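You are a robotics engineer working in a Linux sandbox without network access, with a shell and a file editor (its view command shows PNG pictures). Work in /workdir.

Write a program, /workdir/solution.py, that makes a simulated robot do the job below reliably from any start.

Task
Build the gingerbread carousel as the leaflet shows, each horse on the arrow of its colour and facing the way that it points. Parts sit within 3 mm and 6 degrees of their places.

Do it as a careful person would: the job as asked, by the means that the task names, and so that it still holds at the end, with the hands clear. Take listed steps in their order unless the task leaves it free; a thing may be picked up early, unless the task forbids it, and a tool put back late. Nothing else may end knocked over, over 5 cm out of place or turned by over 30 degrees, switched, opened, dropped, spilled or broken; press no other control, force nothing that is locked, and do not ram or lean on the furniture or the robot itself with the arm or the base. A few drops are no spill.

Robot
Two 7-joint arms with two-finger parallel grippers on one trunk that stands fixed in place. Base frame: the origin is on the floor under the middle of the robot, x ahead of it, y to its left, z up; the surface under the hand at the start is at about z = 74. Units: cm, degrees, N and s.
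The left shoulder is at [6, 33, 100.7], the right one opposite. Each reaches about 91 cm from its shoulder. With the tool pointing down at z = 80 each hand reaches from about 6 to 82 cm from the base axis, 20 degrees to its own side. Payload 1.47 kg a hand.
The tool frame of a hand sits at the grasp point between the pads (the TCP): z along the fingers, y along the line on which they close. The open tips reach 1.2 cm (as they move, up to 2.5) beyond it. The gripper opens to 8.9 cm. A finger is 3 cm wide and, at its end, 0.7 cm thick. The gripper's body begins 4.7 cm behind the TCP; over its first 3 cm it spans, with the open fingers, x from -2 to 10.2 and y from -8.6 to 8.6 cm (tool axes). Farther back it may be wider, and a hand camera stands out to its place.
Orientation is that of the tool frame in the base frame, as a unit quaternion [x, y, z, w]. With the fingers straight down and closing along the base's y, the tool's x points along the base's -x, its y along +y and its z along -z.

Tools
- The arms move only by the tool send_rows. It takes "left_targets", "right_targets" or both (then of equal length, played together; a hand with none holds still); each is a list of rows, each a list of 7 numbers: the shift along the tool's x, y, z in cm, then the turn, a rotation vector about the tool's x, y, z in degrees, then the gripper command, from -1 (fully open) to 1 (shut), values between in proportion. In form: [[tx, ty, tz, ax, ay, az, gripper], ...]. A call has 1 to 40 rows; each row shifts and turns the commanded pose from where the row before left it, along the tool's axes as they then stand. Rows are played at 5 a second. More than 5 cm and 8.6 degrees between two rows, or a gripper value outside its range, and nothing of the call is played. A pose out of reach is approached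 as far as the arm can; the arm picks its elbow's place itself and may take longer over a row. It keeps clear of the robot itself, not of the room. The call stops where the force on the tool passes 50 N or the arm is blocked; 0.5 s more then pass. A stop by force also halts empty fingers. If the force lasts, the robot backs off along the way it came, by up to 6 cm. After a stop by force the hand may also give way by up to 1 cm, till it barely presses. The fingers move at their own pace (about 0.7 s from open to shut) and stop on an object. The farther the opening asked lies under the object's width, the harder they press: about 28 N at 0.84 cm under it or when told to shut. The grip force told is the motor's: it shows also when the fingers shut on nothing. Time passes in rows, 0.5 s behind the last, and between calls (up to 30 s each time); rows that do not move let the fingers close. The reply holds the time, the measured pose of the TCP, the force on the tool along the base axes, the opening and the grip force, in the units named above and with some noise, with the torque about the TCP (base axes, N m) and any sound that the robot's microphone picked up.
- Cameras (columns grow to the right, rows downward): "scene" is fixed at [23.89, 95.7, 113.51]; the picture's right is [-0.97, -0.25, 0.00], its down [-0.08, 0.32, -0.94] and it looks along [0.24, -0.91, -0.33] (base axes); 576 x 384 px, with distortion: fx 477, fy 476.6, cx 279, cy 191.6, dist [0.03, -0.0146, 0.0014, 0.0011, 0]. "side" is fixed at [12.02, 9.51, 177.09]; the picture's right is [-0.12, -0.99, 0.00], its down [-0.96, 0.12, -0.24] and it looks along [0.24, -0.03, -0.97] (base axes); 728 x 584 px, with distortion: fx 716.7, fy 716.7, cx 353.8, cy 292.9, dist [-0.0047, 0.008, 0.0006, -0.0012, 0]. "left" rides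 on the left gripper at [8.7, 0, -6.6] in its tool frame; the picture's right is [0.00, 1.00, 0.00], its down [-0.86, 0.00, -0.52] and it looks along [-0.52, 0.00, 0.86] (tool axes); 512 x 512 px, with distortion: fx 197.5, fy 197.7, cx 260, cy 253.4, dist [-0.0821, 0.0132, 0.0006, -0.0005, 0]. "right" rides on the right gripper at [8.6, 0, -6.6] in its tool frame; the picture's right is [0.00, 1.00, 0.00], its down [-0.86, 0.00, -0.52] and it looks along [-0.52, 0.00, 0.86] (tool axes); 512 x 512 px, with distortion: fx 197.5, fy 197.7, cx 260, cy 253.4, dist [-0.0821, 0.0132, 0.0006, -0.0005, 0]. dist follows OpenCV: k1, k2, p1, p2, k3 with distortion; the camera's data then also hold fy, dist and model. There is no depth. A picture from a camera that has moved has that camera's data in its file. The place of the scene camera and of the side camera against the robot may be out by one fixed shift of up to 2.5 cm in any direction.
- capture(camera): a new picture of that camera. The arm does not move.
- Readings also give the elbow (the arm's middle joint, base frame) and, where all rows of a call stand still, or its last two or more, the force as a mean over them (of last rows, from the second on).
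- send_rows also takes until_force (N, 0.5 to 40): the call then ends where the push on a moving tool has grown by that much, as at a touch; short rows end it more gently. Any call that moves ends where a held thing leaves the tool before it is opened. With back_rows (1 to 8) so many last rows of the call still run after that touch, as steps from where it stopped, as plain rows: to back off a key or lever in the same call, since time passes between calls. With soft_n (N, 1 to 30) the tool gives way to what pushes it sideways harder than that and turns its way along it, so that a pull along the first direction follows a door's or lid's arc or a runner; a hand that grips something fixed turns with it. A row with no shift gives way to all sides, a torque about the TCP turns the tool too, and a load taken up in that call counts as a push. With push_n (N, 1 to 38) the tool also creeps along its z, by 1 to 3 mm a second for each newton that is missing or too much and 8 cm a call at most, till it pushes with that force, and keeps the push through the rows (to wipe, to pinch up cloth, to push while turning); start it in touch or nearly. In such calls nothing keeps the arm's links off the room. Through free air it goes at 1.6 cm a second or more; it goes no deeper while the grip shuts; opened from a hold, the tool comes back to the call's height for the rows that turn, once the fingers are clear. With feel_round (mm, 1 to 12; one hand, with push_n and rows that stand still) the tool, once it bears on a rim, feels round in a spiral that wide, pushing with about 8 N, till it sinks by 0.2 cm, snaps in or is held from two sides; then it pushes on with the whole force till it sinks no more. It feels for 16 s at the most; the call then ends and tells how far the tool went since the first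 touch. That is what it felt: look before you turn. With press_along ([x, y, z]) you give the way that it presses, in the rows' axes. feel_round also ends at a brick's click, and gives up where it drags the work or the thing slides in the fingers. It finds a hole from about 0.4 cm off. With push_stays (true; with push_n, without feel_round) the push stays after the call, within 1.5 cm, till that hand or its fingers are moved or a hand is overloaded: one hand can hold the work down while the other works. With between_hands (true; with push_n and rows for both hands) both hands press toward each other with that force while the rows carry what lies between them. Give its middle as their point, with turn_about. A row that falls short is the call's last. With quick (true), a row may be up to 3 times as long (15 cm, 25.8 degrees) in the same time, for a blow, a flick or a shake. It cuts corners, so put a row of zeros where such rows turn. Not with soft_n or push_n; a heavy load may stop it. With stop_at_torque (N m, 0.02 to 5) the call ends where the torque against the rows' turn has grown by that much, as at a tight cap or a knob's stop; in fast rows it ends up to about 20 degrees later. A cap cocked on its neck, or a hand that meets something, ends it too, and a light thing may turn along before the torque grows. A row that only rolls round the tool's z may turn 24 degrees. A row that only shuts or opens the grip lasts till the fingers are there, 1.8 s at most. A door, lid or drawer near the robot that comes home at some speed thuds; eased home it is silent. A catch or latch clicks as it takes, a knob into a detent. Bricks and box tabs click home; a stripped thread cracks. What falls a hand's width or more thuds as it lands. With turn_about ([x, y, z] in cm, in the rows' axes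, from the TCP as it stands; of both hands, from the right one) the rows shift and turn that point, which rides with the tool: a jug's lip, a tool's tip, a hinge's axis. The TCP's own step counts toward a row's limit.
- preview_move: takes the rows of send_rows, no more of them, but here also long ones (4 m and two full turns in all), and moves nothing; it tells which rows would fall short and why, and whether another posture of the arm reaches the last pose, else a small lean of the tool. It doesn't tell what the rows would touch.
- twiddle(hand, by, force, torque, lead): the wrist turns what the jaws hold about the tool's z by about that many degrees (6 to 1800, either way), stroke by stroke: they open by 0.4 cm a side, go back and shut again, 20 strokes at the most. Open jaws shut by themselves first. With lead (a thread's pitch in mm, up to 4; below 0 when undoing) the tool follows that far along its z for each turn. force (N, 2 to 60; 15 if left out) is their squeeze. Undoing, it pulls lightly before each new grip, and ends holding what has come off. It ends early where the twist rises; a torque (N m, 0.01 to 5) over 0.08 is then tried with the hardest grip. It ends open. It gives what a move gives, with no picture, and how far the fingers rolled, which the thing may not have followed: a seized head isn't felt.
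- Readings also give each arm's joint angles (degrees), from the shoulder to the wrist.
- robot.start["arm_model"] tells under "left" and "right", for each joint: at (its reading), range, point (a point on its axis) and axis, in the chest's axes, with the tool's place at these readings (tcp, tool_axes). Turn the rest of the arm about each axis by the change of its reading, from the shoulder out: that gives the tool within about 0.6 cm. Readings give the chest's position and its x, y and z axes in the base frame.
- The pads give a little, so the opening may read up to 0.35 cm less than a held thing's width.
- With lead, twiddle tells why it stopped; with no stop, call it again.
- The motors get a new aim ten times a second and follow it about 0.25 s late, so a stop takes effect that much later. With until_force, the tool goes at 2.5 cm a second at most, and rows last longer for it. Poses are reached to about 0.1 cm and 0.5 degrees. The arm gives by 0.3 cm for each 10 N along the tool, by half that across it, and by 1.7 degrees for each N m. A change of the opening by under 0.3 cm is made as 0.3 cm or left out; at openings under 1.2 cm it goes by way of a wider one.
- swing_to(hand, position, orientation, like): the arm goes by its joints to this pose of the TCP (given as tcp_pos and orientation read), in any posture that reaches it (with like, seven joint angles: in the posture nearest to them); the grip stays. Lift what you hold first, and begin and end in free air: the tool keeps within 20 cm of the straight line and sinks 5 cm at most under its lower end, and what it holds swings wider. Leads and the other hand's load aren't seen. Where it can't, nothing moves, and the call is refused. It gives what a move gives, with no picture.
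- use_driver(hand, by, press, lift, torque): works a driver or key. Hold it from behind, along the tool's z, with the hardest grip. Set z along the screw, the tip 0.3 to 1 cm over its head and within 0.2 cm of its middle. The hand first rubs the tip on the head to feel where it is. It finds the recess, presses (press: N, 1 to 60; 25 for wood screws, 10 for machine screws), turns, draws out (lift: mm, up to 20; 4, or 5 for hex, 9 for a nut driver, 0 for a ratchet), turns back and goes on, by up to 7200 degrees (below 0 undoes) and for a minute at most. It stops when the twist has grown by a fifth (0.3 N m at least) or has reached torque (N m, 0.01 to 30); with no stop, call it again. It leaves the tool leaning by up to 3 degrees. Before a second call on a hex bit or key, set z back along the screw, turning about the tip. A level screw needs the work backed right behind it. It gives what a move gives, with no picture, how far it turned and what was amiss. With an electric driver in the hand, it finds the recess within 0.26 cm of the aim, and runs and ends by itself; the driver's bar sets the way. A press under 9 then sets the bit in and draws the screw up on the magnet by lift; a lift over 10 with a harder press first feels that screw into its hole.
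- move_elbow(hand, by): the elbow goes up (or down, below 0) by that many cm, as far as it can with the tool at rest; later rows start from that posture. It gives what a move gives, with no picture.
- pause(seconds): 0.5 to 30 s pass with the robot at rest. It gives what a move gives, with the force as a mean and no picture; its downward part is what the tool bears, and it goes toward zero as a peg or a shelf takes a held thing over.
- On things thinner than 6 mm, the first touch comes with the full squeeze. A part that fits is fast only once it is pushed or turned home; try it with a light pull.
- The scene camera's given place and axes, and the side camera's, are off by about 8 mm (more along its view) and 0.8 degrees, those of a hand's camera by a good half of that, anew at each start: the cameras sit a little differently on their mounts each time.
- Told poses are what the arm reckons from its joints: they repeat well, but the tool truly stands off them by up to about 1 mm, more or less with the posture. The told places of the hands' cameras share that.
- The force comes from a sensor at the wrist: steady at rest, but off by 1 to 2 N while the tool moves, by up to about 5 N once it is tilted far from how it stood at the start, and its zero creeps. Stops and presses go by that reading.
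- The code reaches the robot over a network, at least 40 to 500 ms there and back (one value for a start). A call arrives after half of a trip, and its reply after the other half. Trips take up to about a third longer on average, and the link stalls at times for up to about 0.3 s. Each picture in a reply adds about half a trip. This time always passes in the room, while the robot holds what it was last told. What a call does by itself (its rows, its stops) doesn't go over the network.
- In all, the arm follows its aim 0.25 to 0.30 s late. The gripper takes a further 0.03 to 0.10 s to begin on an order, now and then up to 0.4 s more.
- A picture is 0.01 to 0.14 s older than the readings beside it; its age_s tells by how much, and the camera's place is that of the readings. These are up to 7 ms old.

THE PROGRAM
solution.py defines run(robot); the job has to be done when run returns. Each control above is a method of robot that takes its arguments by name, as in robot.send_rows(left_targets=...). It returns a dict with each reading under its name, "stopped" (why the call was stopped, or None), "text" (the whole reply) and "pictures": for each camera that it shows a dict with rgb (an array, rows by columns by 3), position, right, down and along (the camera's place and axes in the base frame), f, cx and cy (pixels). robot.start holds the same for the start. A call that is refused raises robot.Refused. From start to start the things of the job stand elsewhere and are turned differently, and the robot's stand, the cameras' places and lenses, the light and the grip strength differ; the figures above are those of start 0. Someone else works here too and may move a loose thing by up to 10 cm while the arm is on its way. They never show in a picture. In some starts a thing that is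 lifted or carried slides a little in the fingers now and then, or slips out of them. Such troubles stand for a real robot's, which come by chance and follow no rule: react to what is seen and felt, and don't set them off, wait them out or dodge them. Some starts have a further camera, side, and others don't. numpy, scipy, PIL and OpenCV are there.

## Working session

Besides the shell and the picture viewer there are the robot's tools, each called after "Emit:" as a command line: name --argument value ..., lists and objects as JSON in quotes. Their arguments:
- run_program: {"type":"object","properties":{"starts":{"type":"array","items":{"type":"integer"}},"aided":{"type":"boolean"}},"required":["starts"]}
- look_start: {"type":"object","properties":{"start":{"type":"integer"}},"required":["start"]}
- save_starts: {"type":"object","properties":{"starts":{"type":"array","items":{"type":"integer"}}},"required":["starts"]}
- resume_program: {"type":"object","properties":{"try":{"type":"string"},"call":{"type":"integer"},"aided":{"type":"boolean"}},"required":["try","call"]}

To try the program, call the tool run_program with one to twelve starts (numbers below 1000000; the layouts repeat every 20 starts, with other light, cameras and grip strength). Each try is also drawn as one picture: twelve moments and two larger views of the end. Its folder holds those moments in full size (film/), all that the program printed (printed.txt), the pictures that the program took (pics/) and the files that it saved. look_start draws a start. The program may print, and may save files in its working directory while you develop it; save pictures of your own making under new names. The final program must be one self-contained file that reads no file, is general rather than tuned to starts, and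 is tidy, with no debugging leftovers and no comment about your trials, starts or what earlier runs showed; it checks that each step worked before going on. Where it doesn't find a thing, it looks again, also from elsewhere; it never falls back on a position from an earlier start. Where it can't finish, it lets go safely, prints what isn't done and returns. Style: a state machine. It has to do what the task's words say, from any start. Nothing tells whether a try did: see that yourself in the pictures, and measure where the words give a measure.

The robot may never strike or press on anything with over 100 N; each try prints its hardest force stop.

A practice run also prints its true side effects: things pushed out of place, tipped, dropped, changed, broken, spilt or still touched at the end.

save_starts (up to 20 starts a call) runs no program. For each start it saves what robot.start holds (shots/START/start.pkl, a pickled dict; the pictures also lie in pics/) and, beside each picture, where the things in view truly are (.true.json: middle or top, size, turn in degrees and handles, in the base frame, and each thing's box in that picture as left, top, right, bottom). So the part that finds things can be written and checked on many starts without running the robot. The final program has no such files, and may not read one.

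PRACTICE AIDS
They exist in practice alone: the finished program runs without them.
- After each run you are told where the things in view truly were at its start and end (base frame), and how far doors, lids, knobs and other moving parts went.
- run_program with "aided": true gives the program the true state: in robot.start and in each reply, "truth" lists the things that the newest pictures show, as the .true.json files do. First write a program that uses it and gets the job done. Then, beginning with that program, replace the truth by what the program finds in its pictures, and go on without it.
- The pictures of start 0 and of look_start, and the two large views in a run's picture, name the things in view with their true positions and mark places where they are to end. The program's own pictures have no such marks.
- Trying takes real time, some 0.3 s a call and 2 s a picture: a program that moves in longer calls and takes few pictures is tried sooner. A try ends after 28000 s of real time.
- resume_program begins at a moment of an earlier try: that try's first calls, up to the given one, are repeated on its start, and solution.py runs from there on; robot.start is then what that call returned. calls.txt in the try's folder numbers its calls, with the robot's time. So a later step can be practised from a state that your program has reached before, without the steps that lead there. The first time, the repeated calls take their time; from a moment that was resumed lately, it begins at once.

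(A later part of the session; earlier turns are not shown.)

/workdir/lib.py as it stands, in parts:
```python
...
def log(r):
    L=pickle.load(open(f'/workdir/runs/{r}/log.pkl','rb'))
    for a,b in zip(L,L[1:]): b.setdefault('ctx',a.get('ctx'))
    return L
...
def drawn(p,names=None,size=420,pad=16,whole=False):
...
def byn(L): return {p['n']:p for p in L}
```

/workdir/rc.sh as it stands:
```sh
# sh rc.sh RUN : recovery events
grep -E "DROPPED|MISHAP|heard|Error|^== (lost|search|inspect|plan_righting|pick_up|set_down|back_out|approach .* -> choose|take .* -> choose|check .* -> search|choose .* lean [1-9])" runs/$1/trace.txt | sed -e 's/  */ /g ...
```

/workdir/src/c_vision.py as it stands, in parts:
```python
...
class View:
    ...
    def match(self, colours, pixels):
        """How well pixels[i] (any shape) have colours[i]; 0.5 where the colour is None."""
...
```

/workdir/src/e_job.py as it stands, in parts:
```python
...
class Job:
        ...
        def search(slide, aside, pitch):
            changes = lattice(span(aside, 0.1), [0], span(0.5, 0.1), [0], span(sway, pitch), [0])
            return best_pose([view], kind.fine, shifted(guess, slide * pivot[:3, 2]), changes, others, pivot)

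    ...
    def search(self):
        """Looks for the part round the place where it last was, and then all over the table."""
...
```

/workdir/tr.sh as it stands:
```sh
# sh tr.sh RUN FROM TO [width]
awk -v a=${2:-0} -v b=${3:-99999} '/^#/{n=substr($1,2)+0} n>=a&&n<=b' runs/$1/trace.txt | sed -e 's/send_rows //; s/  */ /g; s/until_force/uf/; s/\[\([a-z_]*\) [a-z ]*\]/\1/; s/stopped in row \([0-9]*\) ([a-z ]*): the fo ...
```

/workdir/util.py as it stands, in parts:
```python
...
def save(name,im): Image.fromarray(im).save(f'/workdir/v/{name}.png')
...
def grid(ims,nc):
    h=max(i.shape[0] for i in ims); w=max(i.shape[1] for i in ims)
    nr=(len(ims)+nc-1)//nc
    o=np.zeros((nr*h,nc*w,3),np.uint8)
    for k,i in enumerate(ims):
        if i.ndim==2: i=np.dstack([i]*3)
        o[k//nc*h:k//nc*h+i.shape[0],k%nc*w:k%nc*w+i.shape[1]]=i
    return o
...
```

```bash
cd /workdir; cp -r src src_v12; for s in 78 81; do echo "=== $s"; sh rc.sh 037_start$s | tail -60; done
```

```text
=== 78
 DROPPED purple 10 [ 2.6 -25.4 6.8]
search purple -> inspect n 91
inspect purple -> choose n 102 mid [ 45.4 -12.9 80.4] axis [-0.0 0.1 0.9] y [-0.2 0.9 -0.1]
 DROPPED stick 8 [-11.4 -40.0 8. ]
search stick -> inspect n 307
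inspect stick -> choose n 318 mid [ 29.1 -26.7 83.3] axis [-0.3 0.1 0.9] y [-0.6 -0.7 -0.1 ]
plan_righting stick -> pick_up n 320 left pick [ 27.2 -26.0 89.6] y-20 p-20 put [39.3 27.4 87.8] y-0 p4 4.1
pick_up stick -> set_down n 328 
set_down stick -> choose n 337 mid [38.2 26.9 81.2] axis [0. 0. 1.] y [-0.4 -0.9 0. ]
 DROPPED roof 11 [ 0.5 29.9 1.9]
search roof -> inspect n 376
inspect roof -> choose n 387 mid [43.9 42.3 76.6] axis [0. 0. 1.] y [ 0.5 0.8 -0. ]
back_out roof -> enter n 405 
back_out roof -> enter n 413 
back_out roof -> enter n 419 
back_out roof -> enter n 425 
back_out roof -> enter n 432 
back_out roof -> enter n 440 
back_out roof -> enter n 448 
back_out roof -> enter n 455 
back_out roof -> enter n 462 
back_out roof -> enter n 468 
back_out roof -> enter n 474 
back_out roof -> enter n 483 
 MISHAP the roof would not go into its seat
back_out roof -> give_up n 491 
=== 81
 DROPPED blue 4 [ 3.0 -17.5 -0.4]
search blue -> inspect n 127
inspect blue -> choose n 138 mid [ 51.6 -16.1 79.1] axis [ 0. -0. 1.] y [-0.0 1. 0. ]
#253 t537.9 [carry stick] send_rows right 28 [51.5, -6.3, 96.3] e(-4.8 -7.7 -0.0) F[0.5, 0.0, 0.2] o1.8 g0.1 ['heard: th
 DROPPED stick 23 [ 2.9 -7.7 7.9]
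search stick -> inspect n 263
inspect stick -> choose n 274 mid [51.4 -0.5 79.0 ] axis [0.1 0.9 0.0] y [ 0.4 -0.0 0.8]
plan_righting stick -> put_off n 274 
back_out stick -> enter n 308 
back_out stick -> enter n 313 
back_out stick -> enter n 318 
back_out stick -> enter n 323 
back_out stick -> enter n 328 
back_out stick -> enter n 333 
back_out stick -> enter n 338 
back_out stick -> enter n 343 
back_out stick -> enter n 348 
back_out stick -> enter n 353 
back_out stick -> enter n 358 
back_out stick -> enter n 363 
 MISHAP the stick would not go into its seat
back_out stick -> give_up n 367 
```

```bash
cd /workdir; cat extra.py; cat dev.py devrun.py; cat lib.py; cat t.py
```

```text
def hook(job,r):
    rng=np.random.default_rng(int(abs(r.start['right_tcp_pos'][0]*100)+abs(r.start['left_tcp_pos'][1]*1000))+SEED)
    victims=[job.parts[i] for i in VICTIMS] if job.parts else None
    carry=Job.carry; giveup=Job.give_up; state={}
    def patched(self):
        if 'v' not in state: state['v']=victims if victims is not None else [self.parts[int(rng.choice(c))] for c in ([0,1,2,3,4],[5,6,7,8,9,10],[11,11,12,13,14,15,16,17,17],[18])]
        arm=self.arm
        if self.part in state['v']:
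            state['v'].remove(self.part)
            def send(rows,**g):
                del arm.send
                k=int(rng.integers(len(rows)//4,len(rows)-1)); j=rows[0][6]; rows=[list(x) for x in rows[:k]]
                arm.send(rows[:k]+[[0]*6+[max(-1,j-0.25)]]*5); out=arm.send([[0]*6+[j]]*2)
                r.say('DROPPED',self.part.kind.name,k,(inverse(self.board)@arm.tool@self.grasp)[:3,3]); return out
            arm.send=send
        return carry(self)
    patched.__name__='carry'; Job.carry=patched
    def give_up(self):
        if self.grasp is not None or self.part is None or self.part.placed: return giveup(self)
        r.say('SKIPPED',self.part.kind.name); p=self.part
        if 'horse' not in p.kind.name and p.kind.name!='gumdrop': return giveup(self)
        self.parts[self.parts.index(p)].placed=True; return self.choose
    Job.give_up=give_up
SEED=2; VICTIMS=[]
import pickle, time
np.set_printoptions(precision=3,suppress=True,linewidth=220)
class Logged:
    def __init__(s,r): s.r=r; s.start=r.start; s.Refused=r.Refused; s.log=[]; s.last=r.start; s.tag=''; s.n=0; s.t0=time.time(); s.lines=[]
    def __getattr__(s,name):
        def call(**kw):
            s.n+=1
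            out=getattr(s.r,name)(**kw)
            if name=='capture':
                p=dict(out['pictures'][kw['camera']]); p.update(tag=s.tag,cam=kw['camera'],n=s.n,read={k:v for k,v in s.last.items() if k not in('pictures','arm_model')}); s.log.append(p)
            elif 't' in out:
                s.last=out; h=kw.get('hand') or ('left' if 'left_targets' in kw else 'right')
                extra={k:v for k,v in kw.items() if k in('until_force','push_n','soft_n','feel_round')}
                s.lines.append(f"#{s.n} t{out['t']:.1f} [{s.tag}] {name} {h} {len(kw.get(h+'_targets',[]))} {extra or ''} {out[h+'_tcp_pos']} {s.err(h,out)} F{out[h+'_force']} o{out[h+'_opening']} g{out[h+'_grip_force']} {(out['stopped'] or '')[:75]} {[l for l in out['text'].split(chr(10)) if 'heard' in l or 'felt' in l] or ''}")
            return out
        return call
    def err(s,h,out):
        j=s.__dict__.get('job')
        if j is None: return ''
        a=j.arms[h=='left']; e=np.add(out[h+'_tcp_pos'],a.offset)-a.aim[:3,3]
        t='e(%.2f %.2f %.2f)'%tuple(e)
        if j.grasp is not None and s.tag.startswith(('enter','sink')): t+=' m(%.2f %.2f %.2f)'%tuple(j.miss()+np.subtract(out[h+'_tcp_pos'],a.readings[h+'_tcp_pos']))
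        return t
    def say(s,*a): s.lines.append('   '+' '.join(map(str,a)))
    def dump(s):
        pickle.dump(s.log,open('log.pkl','wb')); open('trace.txt','w').write('\n'.join(s.lines)+'\n')
import traceback, base64, zlib
def snapshot(job):
    d={k:v for k,v in job.__dict__.items() if k not in('robot','arms','arm','parked','parts','part','base_model','cur','views','racks','jaws')}
    arms=[{k:v for k,v in a.__dict__.items() if k not in('robot','readings')} for a in job.arms]
    parts=[{k:v for k,v in p.__dict__.items() if k!='kind'} for p in job.parts]
    return dict(d=d,racks=[(k.name,p) for k,p in job.racks],edge=job.part is not None and job.jaws is not None and next((n for n in('edge_jaws',) if job.jaws is getattr(job.part.kind,n)),None),arms=arms,parts=parts,arm=job.arms.index(job.arm),parked=[job.arms.index(a) for a in job.parked],part=job.parts.index(job.part) if job.part else None,
                colours=[p.kind.name.split()[0] for p in sorted((p for p in job.parts if 'horse' in p.kind.name),key=lambda p:np.arctan2(p.seat[1,3],p.seat[0,3])%(2*np.pi))],readings={k:v for k,v in job.arms[0].readings.items() if k not in('pictures',)})
def restore(r,S):
    r.start={**S['readings'],**r.start}
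    if 'cone' in S['colours']: S['colours']=list(ARROW_COLOURS)
    job=Job(r); job.__dict__.update({k:v for k,v in S['d'].items() if not hasattr(Job,k)}); job.base_model=base_model(S['colours']); job.parts=list_parts(S['colours'])
    for a,x in zip(job.arms,S['arms']): a.__dict__.update(x)
    match=[min(range(len(S['parts'])),key=lambda i:np.linalg.norm(S['parts'][i]['seat'][:3,3]-p.seat[:3,3])) for p in job.parts]
    if S['part'] is not None: S['part']=match.index(S['part'])
    for p,x in zip(job.parts,[S['parts'][i] for i in match]): p.__dict__.update({k:v for k,v in x.items() if k!='seat' or x['placed']})
    kinds={p.kind.name:p.kind for p in job.parts}
    if 'racks' in S: job.racks=[(kinds[k],p) for k,p in S['racks']]
    else: job.board=job.base; job.racks=[(p.kind,p.pose[:3,3]) for p in job.parts if p.kind.racked and p.pose is not None]
    if S['part'] is not None: k=job.parts[S['part']].kind; job.jaws=getattr(k,S['edge']) if isinstance(S.get('edge'),str) else k.jaws
    job.arm=job.arms[S['arm']]; job.parked={job.arms[i] for i in S['parked']}; job.part=None if S['part'] is None else job.parts[S['part']]
    return job
def run(robot):
    r=Logged(robot)
    if 'STATE' in globals():
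        S=pickle.loads(zlib.decompress(base64.b64decode(STATE))); job=restore(r,S); state=getattr(job,S['state']); r.n=S['n']
    else: job=Job(r); state=job.find_base
    r.job=job
    if 'hook' in globals(): hook(job,r); state=getattr(job,state.__name__)
    init=Fit.__init__
    names={id(m):n for n,k in KINDS.items() for m in(k.model,k.fine)}
    def fit(s,views,model,guess,slack,*a,**k):
        init(s,views,model,guess,slack,*a,**k); name=names.get(id(model),'base' if len(model)==22 else 'horse')
        if s.support>.35 or not r.tag.startswith(('calib','search')):
            rel=s.pose if job.base is None else inverse(job.base)@s.pose
            r.say('fit',name,f'sup {s.support:.2f} n {s.count}',s.change,'rel',rel[:3,3],f'yaw {yaw_of(rel):.1f} tilt {tilt_of(rel):.1f}')
        if r.log: r.log[-1].setdefault('fits',[]).append(dict(name=name,pose=s.pose,guess=guess,sup=s.support,uv=s.contours[-1].view.project(apply(s.pose,s.contours[-1].points)),w=s.contours[-1].weight,e=s.contours[-1].errors(s.pose)))
    Fit.__init__=fit
    states={}
    try:
        while state:
            name=state.__name__; r.tag=name+(' '+job.part.kind.name if job.part else ''); t=time.process_time(); n0=len(r.log); S=None
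            if job.arm is not None: S=snapshot(job); S.update(state=name,n=r.n); S=pickle.loads(pickle.dumps(S)); states[r.n,name]=S
            try: nxt=state()
            except (Mishap,r.Refused) as e:
                print('Stopped:',e); r.say('MISHAP',e); nxt=job.give_up if name not in('give_up','finish') else None
            extra=''
            if name in('enter','sink') and job.grasp is not None: extra=f'miss {job.miss()}'
            if name in('take','line_up','enter') and job.grasp is not None: extra+=f' grasp {unstep(job.grasp@turn("x",180))[:3]} tilt {tilt_of(job.grasp):.1f}'
            if name=='plan_righting' and job.put is not None: extra=f'{job.arm.side} pick {job.pick[:3,3]} y{yaw_of(job.pick):.0f} p{pitch_of(job.pick):.0f} put {job.put[:3,3]} y{yaw_of(job.put):.0f} p{pitch_of(job.put):.0f} {job.lean}'
            if name in('inspect','set_down') and job.part.pose is not None: extra=f'mid {apply(job.part.pose,(0,0,job.part.kind.height/2))} axis {job.part.pose[:3,2]} y {job.part.pose[:3,1]}'
            if name=='choose' and nxt==job.approach: extra=f'{job.part.kind.name} {job.arm.side} {job.pick_yaw:.0f} {job.place_yaw:.0f} lean {job.lean}'
            if name in('calibrate_cameras','search'): extra=str([(p.kind.name,None if p.pose is None else ((inverse(job.base)@p.pose)[:2,3].round(1).tolist(),round(yaw_of(p.pose)))) for p in job.parts if not p.placed])+str([(unstep(a.mount),a.offset,a.eye_offset) for a in job.arms])+str(job.base[:3,3])
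            r.lines.append(f'== {r.tag} -> {nxt and nxt.__name__} n {r.n} cpu {time.process_time()-t:.1f} {extra}')
            for p in r.log[n0:]: p['ctx']=dict(mounts={a.side:(a.mount,a.eye_offset,a.cast,a.offset) for a in job.arms},base=job.base,grasp=job.grasp,before=S)
            state=nxt
            if 'STOP' in globals() and STOP(job,r,state): break
    except BaseException:
        r.lines.append(traceback.format_exc()); raise
    finally:
        r.dump(); pickle.dump(states,open('states.pkl','wb')); print('real',round(time.time()-r.t0),'s')
import glob,pickle,sys,time
for _f in sorted(glob.glob('/workdir/src/*.py')): exec(compile(open(_f).read(),_f,'exec'))
from util import save,up,grid,load,truth
np.set_printoptions(precision=3,suppress=True,linewidth=200)
def log(r):
    L=pickle.load(open(f'/workdir/runs/{r}/log.pkl','rb'))
    for a,b in zip(L,L[1:]): b.setdefault('ctx',a.get('ctx'))
    return L
def show(fit,k=4,i=0,pad=14,size=None):
    c=fit.contours[i]; uv=c.view.project(apply(fit.pose,c.points))
    if not len(uv): return np.zeros((10,10,3),np.uint8)
    lo=np.maximum(uv.min(0)-pad,0).astype(int); hi=(uv.max(0)+pad).astype(int)
    if size: k=size/(hi-lo).max()
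    im=up(c.view.rgb[lo[1]:hi[1],lo[0]:hi[0]].clip(0,255).astype(np.uint8),k)
    e=c.errors(fit.pose)
    for p,w,ee in zip(uv,c.weight,e):
        q=((p-lo+.5)*k-.5)
        cv2.circle(im,(int(round(q[0])),int(round(q[1]))),1,(0,255,0) if w>.2 and abs(ee)<.7 else (0,0,255) if w<=.2 else (255,0,255),-1)
    return im
def flat(view,T,w,h,res):
    u=(np.arange(int(w/res))-int(w/res)//2)*res; v=(np.arange(int(h/res))-int(h/res)//2)*res
    P=apply(T,np.stack(np.broadcast_arrays(u[None,:],-v[:,None],0*u[None,:]),-1))
    uv=view.project(P).astype(np.float32)
    return cv2.remap(view.rgb,uv[...,0],uv[...,1],cv2.INTER_CUBIC).clip(0,255).astype(np.uint8)
def view_of(p):
    c=p['cam']; m=p['ctx']['mounts'][c]; v=View(p,m[0],m[1],m[2]); rd=p['read']
    v.tool=pose(rd[c+'_tcp_pos']+m[3],Rotation.from_quat(rd[c+'_orientation'])); v.others=[(hand_model(rd[c+'_opening']),v.tool)]; v.open_rows=307; return v
def drawn(p,names=None,size=420,pad=16,whole=False):
    v=view_of(p); fs=[f for f in p.get('fits',[]) if (names is None or f['name'] in names) and len(f['uv'])]
    if fs and not whole:
        uv=np.vstack([f['uv'] for f in fs]); lo=np.maximum(uv.min(0)-pad,0).astype(int); hi=np.minimum(uv.max(0)+pad,512).astype(int)
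    else: lo,hi=np.array([0,0]),np.array([512,420])
    k=size/(hi-lo).max(); im=up((255*(v.rgb[lo[1]:hi[1],lo[0]:hi[0]]/240).clip(0,1)**.8).astype(np.uint8),k)
    for f in fs:
        for q,w,e in zip(f['uv'],f['w'],f['e']):
            q=(q-lo+.5)*k-.5; cv2.circle(im,(int(round(q[0])),int(round(q[1]))),1,(0,255,0) if w>.2 and abs(e)<.9 else (0,0,255) if w<=.2 else (255,0,255),-1)
    cv2.putText(im,f"{p['n']} {p['tag'][:14]}",(2,12),0,.45,(255,255,0)); return im
def byn(L): return {p['n']:p for p in L}
from lib import *
import copy,tracemalloc
exec(open('devrun.py').read())
class R: 
    start=pickle.load(open('shots/4/start.pkl','rb')); Refused=Exception
def job_at(p):
    r=R(); r.start=dict(R.start); job=restore(r,copy.deepcopy(p['ctx']['before'])); job.arm.readings.update(p['read']); return job
import lib
def groups(r,name):
    """runs of pictures taken by one search/inspect state"""
    out=[]
    for p in log(r):
        if p['tag'] in('search '+name,'inspect '+name):
            k=(p['tag'],p['ctx']['before']['n'])
            if not out or out[-1][0]!=k: out.append((k,[]))
            out[-1][1].append(p)
    return out
```

```bash
cd /workdir; sh tr.sh 037_start78 386 420 190; echo ...; sh tr.sh 037_start78 488 520 190
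```

```text
#386 t853.7 inspect left 8 [44.0, 42.29, 83.7] e(0.01 -0.01 0.00) F[0.4, -0.7, -0.2] o5.4 g0.1 
 fit roof sup 0.55 n 1133 [-0.023 -0.031 0.37 -1.673 1.816 -0.317 -0.062] rel [ 0.378 30.357 -2.129] yaw -34.4 tilt 2.7
 fit roof sup 0.58 n 4479 [ 0.072 -0.14 0.283 1.396 -1.631 0.2 -0.002] rel [ 0.644 30.016 -3.021] yaw -36.3 tilt 0.4
 fit roof sup 0.19 n 4461 [-0.084 -0.256 0.441 1.106 0.573 1.072 -0.018] rel [-0.003 30.562 -3.417] yaw 52.6 tilt 6.6
 fit roof sup 0.28 n 4485 [ 0.111 -0.372 0.349 5.042 2.576 -2.118 -0.021] rel [ 0.419 30.265 -3.257] yaw 3.2 tilt 4.5
 fit roof sup 0.26 n 1168 [ 0.165 -0.161 -0.08 0.842 -0.408 1.215 -0.026] rel [ 0.772 30.266 -1.783] yaw -128.1 tilt 10.7
 fit roof sup 0.07 n 4195 [ 0.031 -0.034 0.073 -0.51 -0.649 0.151 -0.019] rel [ 0.512 31.218 0.988] yaw -68.2 tilt 41.0
 fit roof sup 0.58 n 4483 [ 0.003 -0.003 -0. 0.022 0.024 0.005 -0.002] rel [ 0.645 30.012 -3.021] yaw -36.3 tilt 0.4
== inspect roof -> choose n 387 cpu 17.6 mid [43.931 42.352 76.656] axis [0. 0. 1.] y [ 0.596 0.803 -0. ]
== choose roof -> approach n 387 cpu 0.1 roof left 35 360 lean 0
#388 t873.4 approach left 6 [43.97, 42.31, 95.83] e(-0.02 0.01 0.04) F[0.4, -0.4, -0.2] o5.4 g0.1 
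#389 t876.2 approach swing_to left 0 [38.32, 38.22, 95.84] e(-5.67 -4.08 0.05) F[0.6, -0.6, -0.3] o5.4 g0.0 
 fit roof sup 0.83 n 1173 [-0.012 -0.049 -0.025 0. 0. 0.033 0.033] rel [ 0.615 29.982 -3.046] yaw -36.2 tilt 0.0
#391 t880.3 approach left 11 [43.98, 42.3, 81.31] e(-0.01 0.00 0.01) F[0.4, -0.6, -0.1] o5.4 g0.0 
 fit roof sup 0.74 n 1604 [ 0.02 0.069 0.038 0. 0. 0.057 -0.013] rel [ 0.672 30.025 -3.009] yaw -36.2 tilt 0.0
 fit roof sup 0.72 n 2777 [ 0.017 0.052 0.03 0. 0. -0.007 -0.002] rel [ 0.659 30.014 -3.016] yaw -36.2 tilt 0.0
== approach roof -> take n 392 cpu 3.3 
#393 t886.8 take left 15 {'uf': 3} [43.98, 42.32, 78.67] e(-0.06 -0.01 0.09) F[0.6, -0.6, -0.2] o5.4 g0.0 
#394 t888.3 take left 1 [43.98, 42.32, 78.68] e(-0.06 -0.01 0.10) F[0.4, -0.6, 0.0] o3.99 g0.0 
#395 t889.8 take left 2 [43.97, 42.33, 78.68] e(-0.07 -0.00 0.10) F[0.3, -0.1, 0.1] o3.89 g3.0 
== take roof -> carry n 395 cpu 0.0 grasp [0.057 0.008 3.404] tilt 0.3
#396 t897.3 carry left 33 [31.05, 12.38, 97.26] e(-0.09 -0.02 0.06) F[0.4, -0.6, -1.7] o3.89 g1.6 
#397 t898.5 carry left 2 {'uf': 3} [31.06, 12.4, 97.27] e(-0.08 -0.00 0.07) F[0.4, -0.6, -1.7] o3.89 g2.6 
== carry roof -> line_up n 397 cpu 0.0 
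 fit roof sup 0.72 n 1628 [ 0.027 0.027 0.018 0.134 -0.255 -0.25 0.004] rel [-12.029 -0.026 15.657] yaw -71.2 tilt 0.8
 fit roof sup 0.72 n 1629 [ 0.01 0.027 -0.082 0.133 -0.256 -0.248 0.004] rel [-12.029 -0.026 15.657] yaw -71.2 tilt 0.8
 fit roof sup 0.72 n 1629 [ 0.019 0.027 -0.081 0.135 0.737 -0.247 0.004] rel [-12.029 -0.026 15.656] yaw -71.2 tilt 0.8
 fit base sup 0.95 n 137 [ 0.006 0.032 -0.024 -0.024 0.05 0.061 0.008] rel [ 0.006 0.032 -0.024] yaw 0.1 tilt 0.1
#399 t904.0 line_up left 11 [43.06, 12.41, 97.19] e(-0.09 0.03 -0.01) F[0.3, -0.6, -1.9] o3.89 g2.0 
== line_up roof -> enter n 399 cpu 2.2 grasp [0.104 0.031 3.322] tilt 0.8
#400 t907.9 enter left 16 {'uf': 2.5} [42.92, 12.38, 92.15] e(-0.23 -0.00 0.06) m(-0.22 -0.01 0.56) F[0.5, -0.7, -1.8] o3.89 g2.2 
#401 t909.4 enter left 4 {'uf': 2.5} [43.19, 12.38, 91.81] e(-0.13 -0.01 -0.02) m(0.05 -0.01 0.22) F[0.5, -0.5, -1.9] o3.89 g1.2 
#402 t911.3 enter left 13 {'uf': 2.5} [43.23, 12.38, 91.66] e(-0.09 -0.01 0.65) m(0.09 -0.00 0.07) F[0.4, -0.6, -0.4] o3.89 g1.7 STOP6  
#403 t913.2 enter left 11 {'uf': 2.5} [43.26, 12.37, 91.59] e(-0.06 -0.02 0.58) m(0.12 -0.01 -0.00) F[0.3, -0.5, 0.8] o3.89 g2.4 STOP6  
 fit roof sup 0.66 n 1630 [-0.049 -0.014 -0.004 0.078 0.298 0.004 0. ] rel [ 0.093 0.003 10.08 ] yaw -71.3 tilt 0.5
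 fit roof sup 0.66 n 1630 [-0.049 -0.014 -0.104 0.078 0.297 0.003 0. ] rel [ 0.093 0.003 10.079] yaw -71.3 tilt 0.5
 fit roof sup 0.66 n 1630 [-0.049 -0.014 -0.103 0.077 0.29 0.007 0. ] rel [ 0.094 0.003 10.079] yaw -71.3 tilt 0.5
== enter roof -> back_out n 404 cpu 2.6 miss [ 0.087 -0.001 0.103] grasp [0.065 0.014 3.219] tilt 1.1
#405 t917.7 back_out left 4 [43.17, 12.43, 92.73] e(-0.09 0.06 -0.06) F[0.5, -0.6, -2.1] o3.89 g2.2 
== back_out roof -> enter n 405 cpu 0.0 
#406 t918.8 enter left 2 [43.07, 12.5, 92.67] e(-0.04 0.05 -0.02) m(-0.11 0.14 1.18) F[0.5, -0.4, -2.0] o3.89 g1.6 
#407 t920.4 enter left 4 {'uf': 2.5} [42.97, 12.46, 92.0] e(-0.14 0.01 0.01) m(-0.24 0.08 0.51) F[0.4, -0.6, -1.7] o3.89 g1.7 
#408 t921.9 enter left 4 {'uf': 2.5} [43.07, 12.52, 91.76] e(-0.16 0.07 -0.02) m(-0.14 0.14 0.27) F[0.5, -0.8, -1.8] o3.89 g2.4 
#409 t923.0 enter left 2 {'uf': 2.5} [43.21, 12.44, 91.71] e(-0.06 0.04 -0.09) m(-0.00 0.06 0.22) F[0.4, -0.8, -1.8] o3.89 g1.9 
#410 t924.2 enter left 2 {'uf': 2.5} [43.1, 12.43, 91.87] e(-0.13 0.02 -0.01) m(-0.11 0.05 0.38) F[0.5, -0.8, -2.0] o3.89 g2.2 
#411 t926.6 enter left 16 {'uf': 2.5} [43.16, 12.4, 91.61] e(-0.07 -0.01 0.71) m(-0.05 0.02 0.12) F[0.5, -0.5, 0.0] o3.89 g1.7 STOP8  
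 fit roof sup 0.67 n 1625 [0.009 0.01 0.042 0.144 0.427 0.049 0.002] rel [-0.015 0.021 10.057] yaw -71.4 tilt 0.3
 fit roof sup 0.67 n 1625 [0.009 0.01 0.042 0.144 0.427 0.049 0.002] rel [-0.015 0.021 10.057] yaw -71.4 tilt 0.3
 fit roof sup 0.67 n 1625 [0.009 0.01 0.042 0.144 0.426 0.049 0.002] rel [-0.015 0.021 10.057] yaw -71.4 tilt 0.3
== enter roof -> back_out n 412 cpu 3.5 miss [-0.022 0.017 0.081] grasp [0.09 0.02 3.26] tilt 1.5
#413 t931.9 back_out left 4 [43.12, 12.45, 92.75] e(-0.04 0.05 -0.06) F[0.6, -0.7, -1.8] o3.89 g1.8 
== back_out roof -> enter n 413 cpu 0.0 
#414 t933.0 enter left 2 [43.18, 12.24, 92.69] e(-0.03 -0.01 -0.04) m(-0.01 -0.14 1.16) F[0.6, -0.4, -1.6] o3.89 g1.8 
#415 t934.6 enter left 4 {'uf': 2.5} [43.18, 12.26, 91.99] e(-0.03 0.01 -0.04) m(-0.04 -0.10 0.46) F[0.5, -0.8, -1.6] o3.89 g2.5 
#416 t935.9 enter left 3 {'uf': 2.5} [43.2, 12.25, 91.85] e(-0.06 0.03 -0.02) m(-0.03 -0.11 0.32) F[0.6, -0.7, -1.7] o3.89 g1.8 
#417 t938.2 enter left 15 {'uf': 2.5} [43.29, 12.19, 91.65] e(0.03 -0.03 0.70) m(0.07 -0.17 0.12) F[0.6, -0.7, 0.4] o3.89 g2.1 STOP8  
 fit roof sup 0.67 n 1618 [ 0.005 -0.005 0.028 -0.357 -0.314 -0.339 0.002] rel [ 0.097 -0.177 10.069] yaw -71.6 tilt 0.3
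 fit roof sup 0.67 n 1619 [-0.013 -0.005 0.028 -0.355 -0.314 -0.333 0.002] rel [ 0.098 -0.177 10.069] yaw -71.6 tilt 0.3
 fit roof sup 0.67 n 1618 [-0.004 -0.005 0.028 -0.354 0.682 -0.344 0.002] rel [ 0.098 -0.177 10.069] yaw -71.6 tilt 0.3
== enter roof -> back_out n 418 cpu 3.1 miss [ 0.09 -0.182 0.093] grasp [0.111 0.027 3.287] tilt 2.2
#419 t943.1 back_out left 4 [43.23, 12.25, 92.81] e(-0.06 0.06 -0.04) F[0.5, -0.6, -2.0] o3.89 g2.1 
== back_out roof -> enter n 419 cpu 0.0 
#420 t944.2 enter left 2 [43.23, 12.61, 92.7] e(-0.08 0.12 -0.06) m(0.03 0.24 1.14) F[0.6, -0.8, -1.8] o3.89 g1.6 
...
#488 t1066.2 enter left 2 {'uf': 2.5} [43.13, 12.2, 91.92] e(-0.06 -0.08 0.02) m(-0.22 -0.15 0.29) F[1.1, -0.7, -1.8] o3.89 g1.7 
#489 t1068.2 enter left 14 {'uf': 2.5} [43.19, 12.24, 91.76] e(-0.00 -0.04 0.75) m(-0.16 -0.11 0.13) F[0.9, -0.8, -0.3] o3.89 g2.3 STOP7  
#490 t1069.7 enter left 12 {'uf': 2.5} [43.23, 12.2, 91.76] e(0.04 -0.08 0.75) m(-0.12 -0.15 0.13) F[0.6, -0.8, 0.1] o3.89 g2.0 STOP4  
 fit roof sup 0.64 n 1576 [-0.008 -0.007 0.035 -0.311 0.571 -0.044 0.004] rel [-0.096 -0.154 10.072] yaw -71.5 tilt 0.5
 fit roof sup 0.64 n 1576 [-0.008 -0.007 0.035 -0.311 0.571 -0.044 0.004] rel [-0.096 -0.154 10.072] yaw -71.5 tilt 0.5
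 fit roof sup 0.64 n 1576 [-0.008 -0.007 0.035 -0.311 0.569 -0.045 0.004] rel [-0.096 -0.154 10.072] yaw -71.5 tilt 0.5
== enter roof -> back_out n 491 cpu 2.5 miss [-0.104 -0.159 0.096] grasp [0.22 0.062 3.39 ] tilt 6.4
 MISHAP the roof would not go into its seat
== back_out roof -> give_up n 491 cpu 0.0 
#492 t1077.8 give_up left 23 [43.94, 42.39, 96.1] e(-0.10 0.06 0.01) F[0.9, -0.5, -1.5] o3.89 g1.8 
#493 t1086.5 give_up left 40 {'uf': 3} [43.99, 42.36, 80.12] e(-0.05 0.03 1.54) F[1.0, -0.4, -1.5] o3.89 g1.8 
#494 t1088.4 give_up left 5 {'uf': 3} [43.99, 42.37, 78.74] e(-0.05 0.04 0.16) F[0.8, -0.7, -1.8] o3.89 g2.0 STOP5  
#495 t1089.5 give_up left 2 {'uf': 3} [44.07, 42.37, 78.7] e(0.03 0.04 0.12) F[1.4, -0.7, -0.3] o3.84 g2.1 
#496 t1090.7 give_up left 1 [44.09, 42.28, 78.69] e(0.05 -0.05 0.11) F[0.8, -0.6, -0.2] o5.35 g0.1 
#497 t1092.2 give_up left 4 [44.1, 42.31, 82.04] e(0.06 -0.02 0.07) F[0.9, -0.8, -0.3] o5.35 g0.1 
== give_up roof -> finish n 497 cpu 0.1 
#498 t1094.2 finish left 6 [44.08, 42.27, 95.9] e(0.04 -0.06 0.11) F[1.0, -0.8, -0.4] o5.35 g0.2 
#499 t1096.3 finish swing_to left 0 [35.09, 54.34, 108.37] e(-8.95 12.01 12.58) F[1.0, -0.3, -0.1] o5.35 g0.0 
== finish roof -> None n 499 cpu 0.1 
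```

```bash
cd /workdir; ls runs/037_start78; grep -n "stopped\|50 N\|passed" runs/037_start78/trace.txt | grep -v "force on the tool changed" | cut -c1-260; cat runs/037_start78/printed.txt | tail -30 | cut -c1-250
```

```text
calls.txt
film
film.png
log.pkl
pics
printed.txt
solution.py
states.pkl
trace.txt
538:#331 t713.6 [set_down stick] send_rows left 21  [25.67, -21.39, 103.35] e(-13.81 -48.78 -1.57) F[-0.1, -1.6, -1.5] o1.01 g4.3 stopped in row 4 (left hand): the force on the tool passed its limit at 50  
596:#365 t793.4 [carry roof] send_rows left 16  [43.98, 42.28, 83.62] e(12.76 29.89 -13.51) F[0.5, -0.5, -0.2] o3.8 g0.0 stopped in row 7 (left hand): the held thing left the tool; the commanded p 
The purple horse has left the fingers.
The stick has left the fingers.
The roof has left the fingers.
Stopped: the roof would not go into its seat
Not done: roof, gumdrop, gumdrop, gumdrop, gumdrop, gumdrop, cone, star
real 2441 s
```

```bash
cd /workdir; sh tr.sh 037_start78 318 365 170 | grep -v "^ fit"
```

```text
#319 t688.8 plan_righting right 2 [29.27, -26.77, 96.23] e(0.06 -0.01 0.01) F[0.4, -0.1, 0.7] o2.16 g0.0 
#320 t692.3 plan_righting swing_to right 0 [35.11, -29.62, 108.44] e(5.90 -2.86 12.22) F[0.4, 0.1, 0.5] o2.16 g0.1 
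== plan_righting stick -> pick_up n 320 cpu 5.4 left pick [ 27.203 -26.065 89.664] y-20 p-20 put [39.386 27.415 87.882] y-0 p4 4.1889659646355675
#322 t699.2 pick_up left 29 [27.59, -25.89, 96.15] e(0.29 0.20 0.04) F[-1.2, 8.7, 1.4] o2.21 g0.0 
#323 t700.7 pick_up left 4 [27.31, -26.02, 92.23] e(0.01 0.07 0.03) F[0.5, -0.6, 0.1] o2.21 g0.0 
#324 t704.5 pick_up left 15 {'uf': 3} [27.28, -26.02, 89.46] e(-0.02 0.07 -0.05) F[0.5, -0.4, 0.2] o2.21 g0.0 
#325 t705.6 pick_up left 1 [27.27, -26.02, 89.49] e(-0.03 0.07 -0.02) F[0.4, -0.5, 0.2] o1.01 g0.3 
#326 t706.9 pick_up left 2 [27.27, -26.02, 89.48] e(-0.03 0.07 -0.03) F[0.5, -0.5, 0.1] o1.01 g4.3 
#327 t709.1 pick_up left 7 [27.3, -25.97, 92.51] e(-0.00 0.12 0.00) F[0.7, -0.3, -0.2] o1.01 g4.6 
== pick_up stick -> set_down n 328 cpu 0.3 
#329 t711.9 set_down left 8 [26.58, -26.01, 103.15] e(-0.72 0.08 -1.77) F[-5.3, -3.0, -26.7] o1.01 g4.1 
#331 t713.6 set_down left 21 [25.67, -21.39, 103.35] e(-13.81 -48.78 -1.57) F[-0.1, -1.6, -1.5] o1.01 g4.3 stopped in row 4 (left hand): the force on the tool passed its 
#332 t721.1 set_down left 34 [39.14, 27.22, 89.75] e(-0.34 -0.17 -0.97) F[0.5, -0.4, -0.1] o1.01 g13.9 
#334 t723.8 set_down left 3 [38.95, 27.02, 88.7] e(-0.01 -0.03 -0.04) F[0.6, -0.5, -0.1] o1.01 g13.8 
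#335 t726.8 set_down left 11 {'uf': 2.5} [38.94, 27.06, 87.71] e(-0.02 0.01 -0.03) F[0.7, -0.7, -0.2] o1.01 g14.2 
#336 t727.9 set_down left 1 [38.95, 27.05, 87.71] e(-0.01 0.00 -0.03) F[0.7, -0.6, 0.1] o2.21 g0.1 
#337 t729.5 set_down left 4 [38.89, 27.07, 90.85] e(-0.07 0.02 -0.02) F[0.6, -0.7, -0.4] o2.21 g0.0 
== set_down stick -> choose n 337 cpu 1.2 mid [38.209 26.97 81.251] axis [0. 0. 1.] y [-0.423 -0.906 0. ]
== choose stick -> approach n 337 cpu 0.2 stick left 350 320 lean 0
#338 t731.0 approach left 3 [38.82, 27.09, 95.77] e(-0.14 0.04 -0.02) F[0.5, -0.7, -0.2] o2.21 g0.1 
#339 t732.8 approach swing_to left 0 [31.41, 28.21, 95.79] e(-7.55 1.16 -0.00) F[0.5, -0.6, 0.1] o2.21 g0.0 
#341 t735.6 approach left 6 [38.27, 26.99, 90.51] e(-0.03 0.02 0.02) F[0.5, -0.4, 0.1] o2.21 g0.0 
== approach stick -> take n 342 cpu 3.1 
#343 t744.6 take left 28 {'uf': 3} [38.29, 27.0, 85.4] e(0.00 0.03 0.12) F[0.4, -0.6, -0.3] o2.21 g0.1 
#344 t745.7 take left 1 [38.29, 27.0, 85.41] e(0.00 0.03 0.13) F[0.5, -0.6, -0.3] o1.01 g0.0 
#345 t747.5 take left 2 [38.29, 27.0, 85.41] e(0.00 0.03 0.13) F[0.4, -0.6, -0.2] o1.01 g15.5 
== take stick -> carry n 345 cpu 0.0 grasp [ 0.023 -0.019 10.13 ] tilt 0.2
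#346 t753.2 carry left 25 [45.53, 4.8, 101.88] e(-0.01 -0.08 0.14) F[0.4, -0.5, -0.2] o1.01 g15.2 
#347 t758.6 carry left 23 {'uf': 3} [45.55, 4.9, 91.04] e(0.01 0.02 0.12) F[0.5, -0.6, -0.1] o1.01 g15.0 
== carry stick -> line_up n 347 cpu 0.0 
== line_up stick -> enter n 348 cpu 1.5 grasp [ 0.12 0.034 10.075] tilt 0.7
#349 t762.5 enter left 7 {'uf': 2.5} [45.6, 4.91, 88.99] e(0.03 0.01 0.10) m(0.11 -0.08 0.60) F[0.5, -0.4, -0.4] o1.01 g15.0 
#350 t764.0 enter left 4 {'uf': 2.5} [45.58, 4.91, 88.78] e(0.07 0.00 0.18) m(0.05 -0.00 0.39) F[0.4, -0.4, -0.3] o1.01 g15.8 
#351 t768.0 enter left 16 {'uf': 2.5} [45.6, 4.91, 87.72] e(0.09 0.00 0.11) m(0.07 -0.00 -0.67) F[0.4, -0.5, -0.3] o1.01 g15.2 
== enter stick -> sink n 352 cpu 1.9 miss [ 0.032 0.001 -0.671] grasp [ 0.085 0.058 10.072] tilt 0.4
#353 t773.0 sink left 10 {'uf': 2.5} [45.57, 4.93, 86.8] e(0.06 0.02 0.07) m(0.00 0.02 -1.59) F[0.3, -0.6, -0.3] o1.01 g14.9 
== sink stick -> release n 353 cpu 0.0 miss [ 0.002 0.021 -1.591]
#354 t774.1 release left 1 [45.53, 4.93, 86.8] e(0.02 0.02 0.07) F[0.4, -0.4, -0.1] o2.21 g0.0 
#355 t776.0 release left 6 [45.53, 4.95, 92.39] e(0.02 0.04 0.06) F[0.4, -0.7, -0.3] o2.21 g0.0 
== release stick -> check n 355 cpu 0.0 
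== check stick -> choose n 356 cpu 0.7 
== choose stick -> approach n 356 cpu 0.0 roof left -0 -0 lean 0
#357 t778.4 approach left 3 [45.54, 4.95, 95.88] e(0.03 0.04 0.09) F[0.5, -0.7, -0.3] o2.21 g0.0 
#358 t780.2 approach swing_to left 0 [36.86, 42.41, 95.74] e(-8.65 37.50 -0.05) F[0.3, -0.5, 0.1] o2.21 g0.2 
#360 t784.0 approach left 11 [44.03, 42.3, 81.34] e(0.07 -0.04 0.04) F[0.6, -0.4, -0.1] o5.4 g0.2 
== approach roof -> take n 361 cpu 3.0 
#362 t788.8 take left 7 {'uf': 4} [44.03, 42.31, 78.61] e(0.04 -0.05 0.02) F[0.1, -0.5, -0.2] o5.4 g0.0 
#363 t790.0 take left 1 [44.03, 42.33, 78.62] e(0.04 -0.03 0.03) F[0.2, -0.1, 0.2] o4.07 g0.2 
#364 t791.5 take left 2 [44.03, 42.34, 78.63] e(0.04 -0.02 0.04) F[0.3, 0.3, 0.1] o3.93 g3.8 
== take roof -> carry n 364 cpu 0.0 grasp [-0.028 -0. 3.342] tilt 0.2
#365 t793.4 carry left 16 [43.98, 42.28, 83.62] e(12.76 29.89 -13.51) F[0.5, -0.5, -0.2] o3.8 g0.0 stopped in row 7 (left hand): the held thing left the tool; the command
```

```bash
cd /workdir; ls runs/037_start78/film; cat > /tmp/a.py <<'E'
from lib import *
L=byn(log('037_start78'))
ims=[drawn(L[n],size=520,whole=True) for n in (356,398,404,491)]
save('a',grid(ims,2))
E
PYTHONPATH=. python /tmp/a.py; grep -n "def grid" -A8 util.py; grep "fit stick" runs/037_start78/trace.txt | awk '$0~/rel/' | grep -B0 " -1\.[3-9]" | tail -3; grep -B1 "^== check stick" runs/037_start78/trace.txt | grep fit | cut -c1-170
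```

```text
00_0s.png
01_42s.png
02_70s.png
03_128s.png
04_184s.png
05_266s.png
06_332s.png
07_464s.png
08_644s.png
09_851s.png
10_946s.png
11_1096s.png
8:def grid(ims,nc):
9-    h=max(i.shape[0] for i in ims); w=max(i.shape[1] for i in ims)
10-    nr=(len(ims)+nc-1)//nc
11-    o=np.zeros((nr*h,nc*w,3),np.uint8)
12-    for k,i in enumerate(ims):
13-        if i.ndim==2: i=np.dstack([i]*3)
14-        o[k//nc*h:k//nc*h+i.shape[0],k%nc*w:k%nc*w+i.shape[1]]=i
15-    return o
16-def K(p): return np.array([[p['f'],0,p['cx']],[0,p['fy'],p['cy']],[0,0,1]])
   fit stick sup 0.62 n 212 [-0.039 -0.033  0.014 -0.439 -1.457  0.396 -0.006] rel [-5.128 14.533 -0.961] yaw 155.4 tilt 2.2
--
   fit stick sup 0.89 n 160 [ 0.037 -0.003  0.149 -0.32   0.429 -0.673  0.002] rel [ 2.438 -7.443 -1.401] yaw -61.0 tilt 0.5
   fit stick sup 0.83 n 154 [ 0.029 -0.001 -0.011 -0.272 -0.072 -0.596  0.003] rel [ 2.391  7.419 -1.569] yaw 164.1 tilt 0.3
   fit stick sup 0.70 n 153 [-0.019 -0.026 -0.046  0.242  0.306  0.464 -0.002] rel [-6.295  4.606 -1.646] yaw 151.7 tilt 0.3
   fit stick sup 0.82 n 150 [ 0.039  0.003  0.161 -0.253 -0.179 -0.52   0.006] rel [ 7.735  0.002 -1.395] yaw 151.3 tilt 0.2
   fit stick sup 0.72 n 155 [ 0.021  0.022 -0.068 -0.071 -0.047  0.667 -0.01 ] rel [-6.339 -4.555 -1.659] yaw 135.6 tilt 0.1
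   fit stick sup 0.89 n 160 [ 0.037 -0.003  0.149 -0.32   0.429 -0.673  0.002] rel [ 2.438 -7.443 -1.401] yaw -61.0 tilt 0.5Traceback (most recent call last):
  File "/tmp/a.py", line 1, in <module>
    from lib import *
  File "/workdir/lib.py", line 2, in <module>
    for _f in sorted(glob.glob('/workdir/src/*.py')): exec(compile(open(_f).read(),_f,'exec'))
                                                      ~~~~^^^^^^^^^^^^^^^^^^^^^^^^^^^^^^^^^^^^
  File "/workdir/src/a_head.py", line 9, in <module>
    import cv2
ModuleNotFoundError: No module named 'cv2'
```

View /workdir/v/a.png

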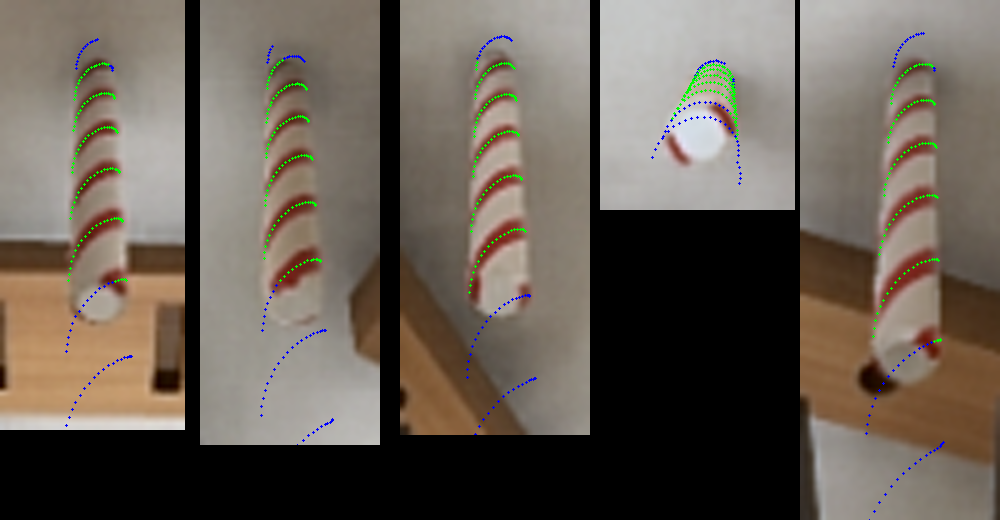

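```bash
cd /workdir; cp /tmp/a.py a.py; python a.py
```

```text
(no output)
```

View /workdir/v/a.png

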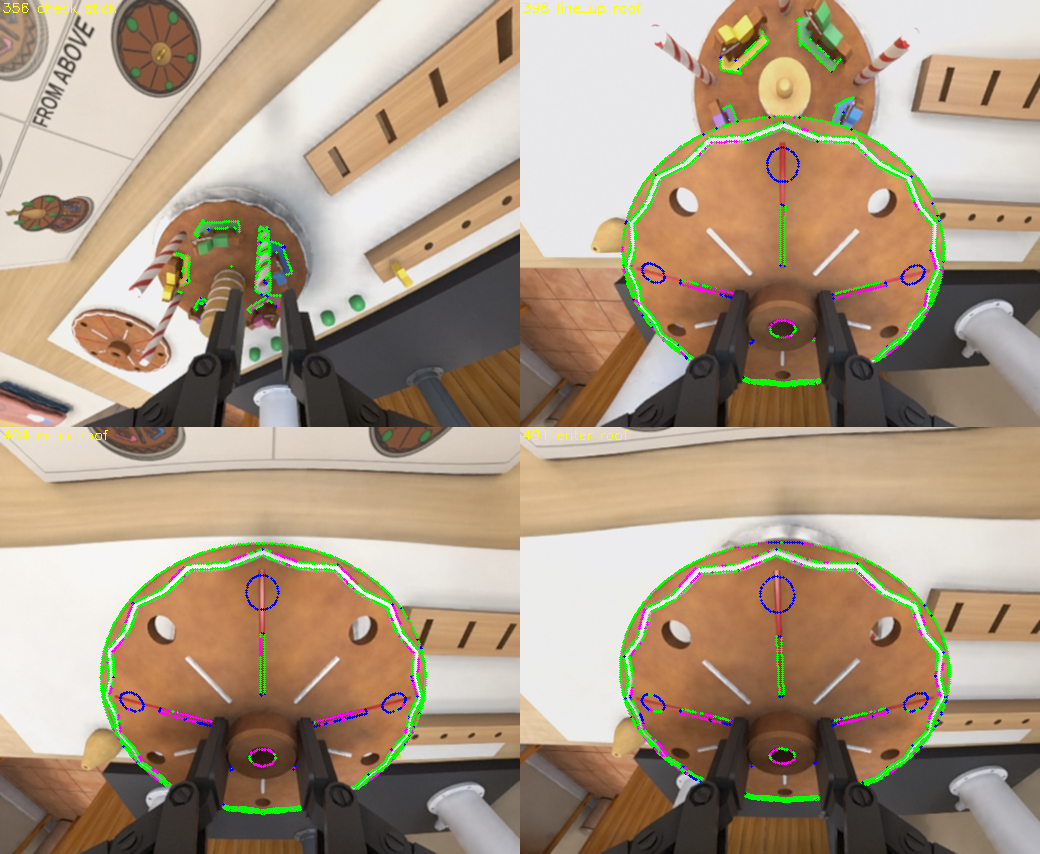

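```bash
cd /workdir; cat > a.py <<'E'
import re,glob,collections
for d in sorted(glob.glob('runs/03[4-7]_*')):
    try: L=open(d+'/trace.txt').read().split('\n')
    except: continue
    by=None; far={'left':(99,''),'right':(-99,'')}; ref=0; prev=0; big=0
    for l in L:
        if l.startswith('== calibrate'):
            m=re.search(r'\[\s*([\d.]+)\s+(-?[\d.]+)\s+([\d.]+)\s*\]$',l)
            if m: by=float(m[2])
        m=re.match(r'#(\d+) t[\d.]+ \[(.*?)\] \w+ (left|right) .*?\[(-?[\d.]+), (-?[\d.]+), (-?[\d.]+)\].*F\[(.*?)\]',l)
        if m and by is not None:
            y=float(m[5])-by
            if m[3]=='left' and y<far['left'][0]: far['left']=(round(y,1),m[2])
            if m[3]=='right' and y>far['right'][0]: far['right']=(round(y,1),m[2])
            big=max(big,max(abs(float(x)) for x in m[7].split(',')))
    print(d[5:],by,far,big)
E
python a.py
```

```text
034_start54 7.718 {'left': (-26.2, 'take stick'), 'right': (6.2, 'carry purple horse')} 2.2
034_start55 13.901 {'left': (-31.0, 'take stick'), 'right': (0.3, 'lost gumdrop')} 2.2
034_start56 6.18 {'left': (9.4, 'lost column'), 'right': (6.0, 'approach pink horse')} 1.6
034_start57 3.738 {'left': (-21.7, 'approach stick'), 'right': (6.2, 'carry purple horse')} 2.0
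034_start58 12.409 {'left': (-30.8, 'approach stick'), 'right': (-3.8, 'carry green horse')} 1.3
034_start59 -7.062 {'left': (-0.1, 'release roof'), 'right': (26.0, 'approach cone')} 1.6
034_start60 13.054 {'left': (-28.0, 'take purple horse'), 'right': (-0.0, 'carry pink horse')} 0.7
034_start61 1.526 {'left': (-5.4, 'take gumdrop'), 'right': (16.4, 'take column')} 3.0
034_start62 12.73 {'left': (-30.9, 'take stick'), 'right': (-0.0, 'carry pink horse')} 1.5
034_start63 17.275 {'left': (-35.3, 'approach stick'), 'right': (0.0, 'enter pink horse')} 2.8
034_start64 2.879 {'left': (-21.7, 'take stick'), 'right': (6.1, 'carry purple horse')} 1.3
034_start65 10.331 {'left': (-23.0, 'approach yellow horse'), 'right': (6.2, 'enter purple horse')} 1.1
035_start55 None {'left': (99, ''), 'right': (-99, '')} 0
036_start66 7.966 {'left': (-22.9, 'take yellow horse'), 'right': (6.1, 'enter purple horse')} 2.0
036_start67 4.758 {'left': (-21.8, 'take stick'), 'right': (6.2, 'carry purple horse')} 1.3
036_start68 2.704 {'left': (-21.5, 'approach stick'), 'right': (6.2, 'release purple horse')} 1.8
036_start69 1.734 {'left': (-21.5, 'take stick'), 'right': (6.1, 'release purple horse')} 2.1
036_start70 4.012 {'left': (-21.9, 'take stick'), 'right': (6.1, 'carry purple horse')} 1.6
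036_start71 14.526 {'left': (-30.6, 'take stick'), 'right': (0.1, 'enter pink horse')} 1.5
036_start72 7.948 {'left': (-26.3, 'take stick'), 'right': (6.1, 'approach pink horse')} 2.4
036_start73 11.851 {'left': (-31.1, 'approach stick'), 'right': (10.3, 'approach gumdrop')} 1.7
036_start74 7.791 {'left': (-26.3, 'approach stick'), 'right': (6.1, 'enter purple horse')} 1.9
036_start75 13.898 {'left': (-31.1, 'approach stick'), 'right': (-0.0, 'enter pink horse')} 1.4
036_start76 6.181 {'left': (-21.8, 'approach stick'), 'right': (6.1, 'carry purple horse')} 2.4
036_start77 3.746 {'left': (-21.7, 'approach stick'), 'right': (6.2, 'enter purple horse')} 2.4
037_start78 12.379 {'left': (-38.4, 'pick_up stick'), 'right': (0.1, 'carry pink horse')} 26.7
037_start79 -7.067 {'left': (52.0, 'choose'), 'right': (22.6, 'give_up column')} 0.6
037_start80 12.857 {'left': (-30.8, 'approach stick'), 'right': (0.1, 'carry pink horse')} 5.0
037_start81 1.395 {'left': (43.6, 'choose'), 'right': (16.4, 'take column')} 2.1
037_start82 12.708 {'left': (-30.9, 'take stick'), 'right': (0.1, 'enter pink horse')} 2.0
037_start83 17.235 {'left': (-35.4, 'approach stick'), 'right': (0.2, 'enter pink horse')} 1.4
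037_start84 2.845 {'left': (-21.7, 'approach stick'), 'right': (10.3, 'take gumdrop')} 1.6
037_start85 10.392 {'left': (-30.7, 'take stick'), 'right': (7.4, 'enter gumdrop')} 2.3
037_start86 7.791 {'left': (-23.9, 'set_down purple horse'), 'right': (4.7, 'enter stick')} 1.9
037_start87 4.78 {'left': (-22.2, 'approach stick'), 'right': (6.0, 'release purple horse')} 1.0
```

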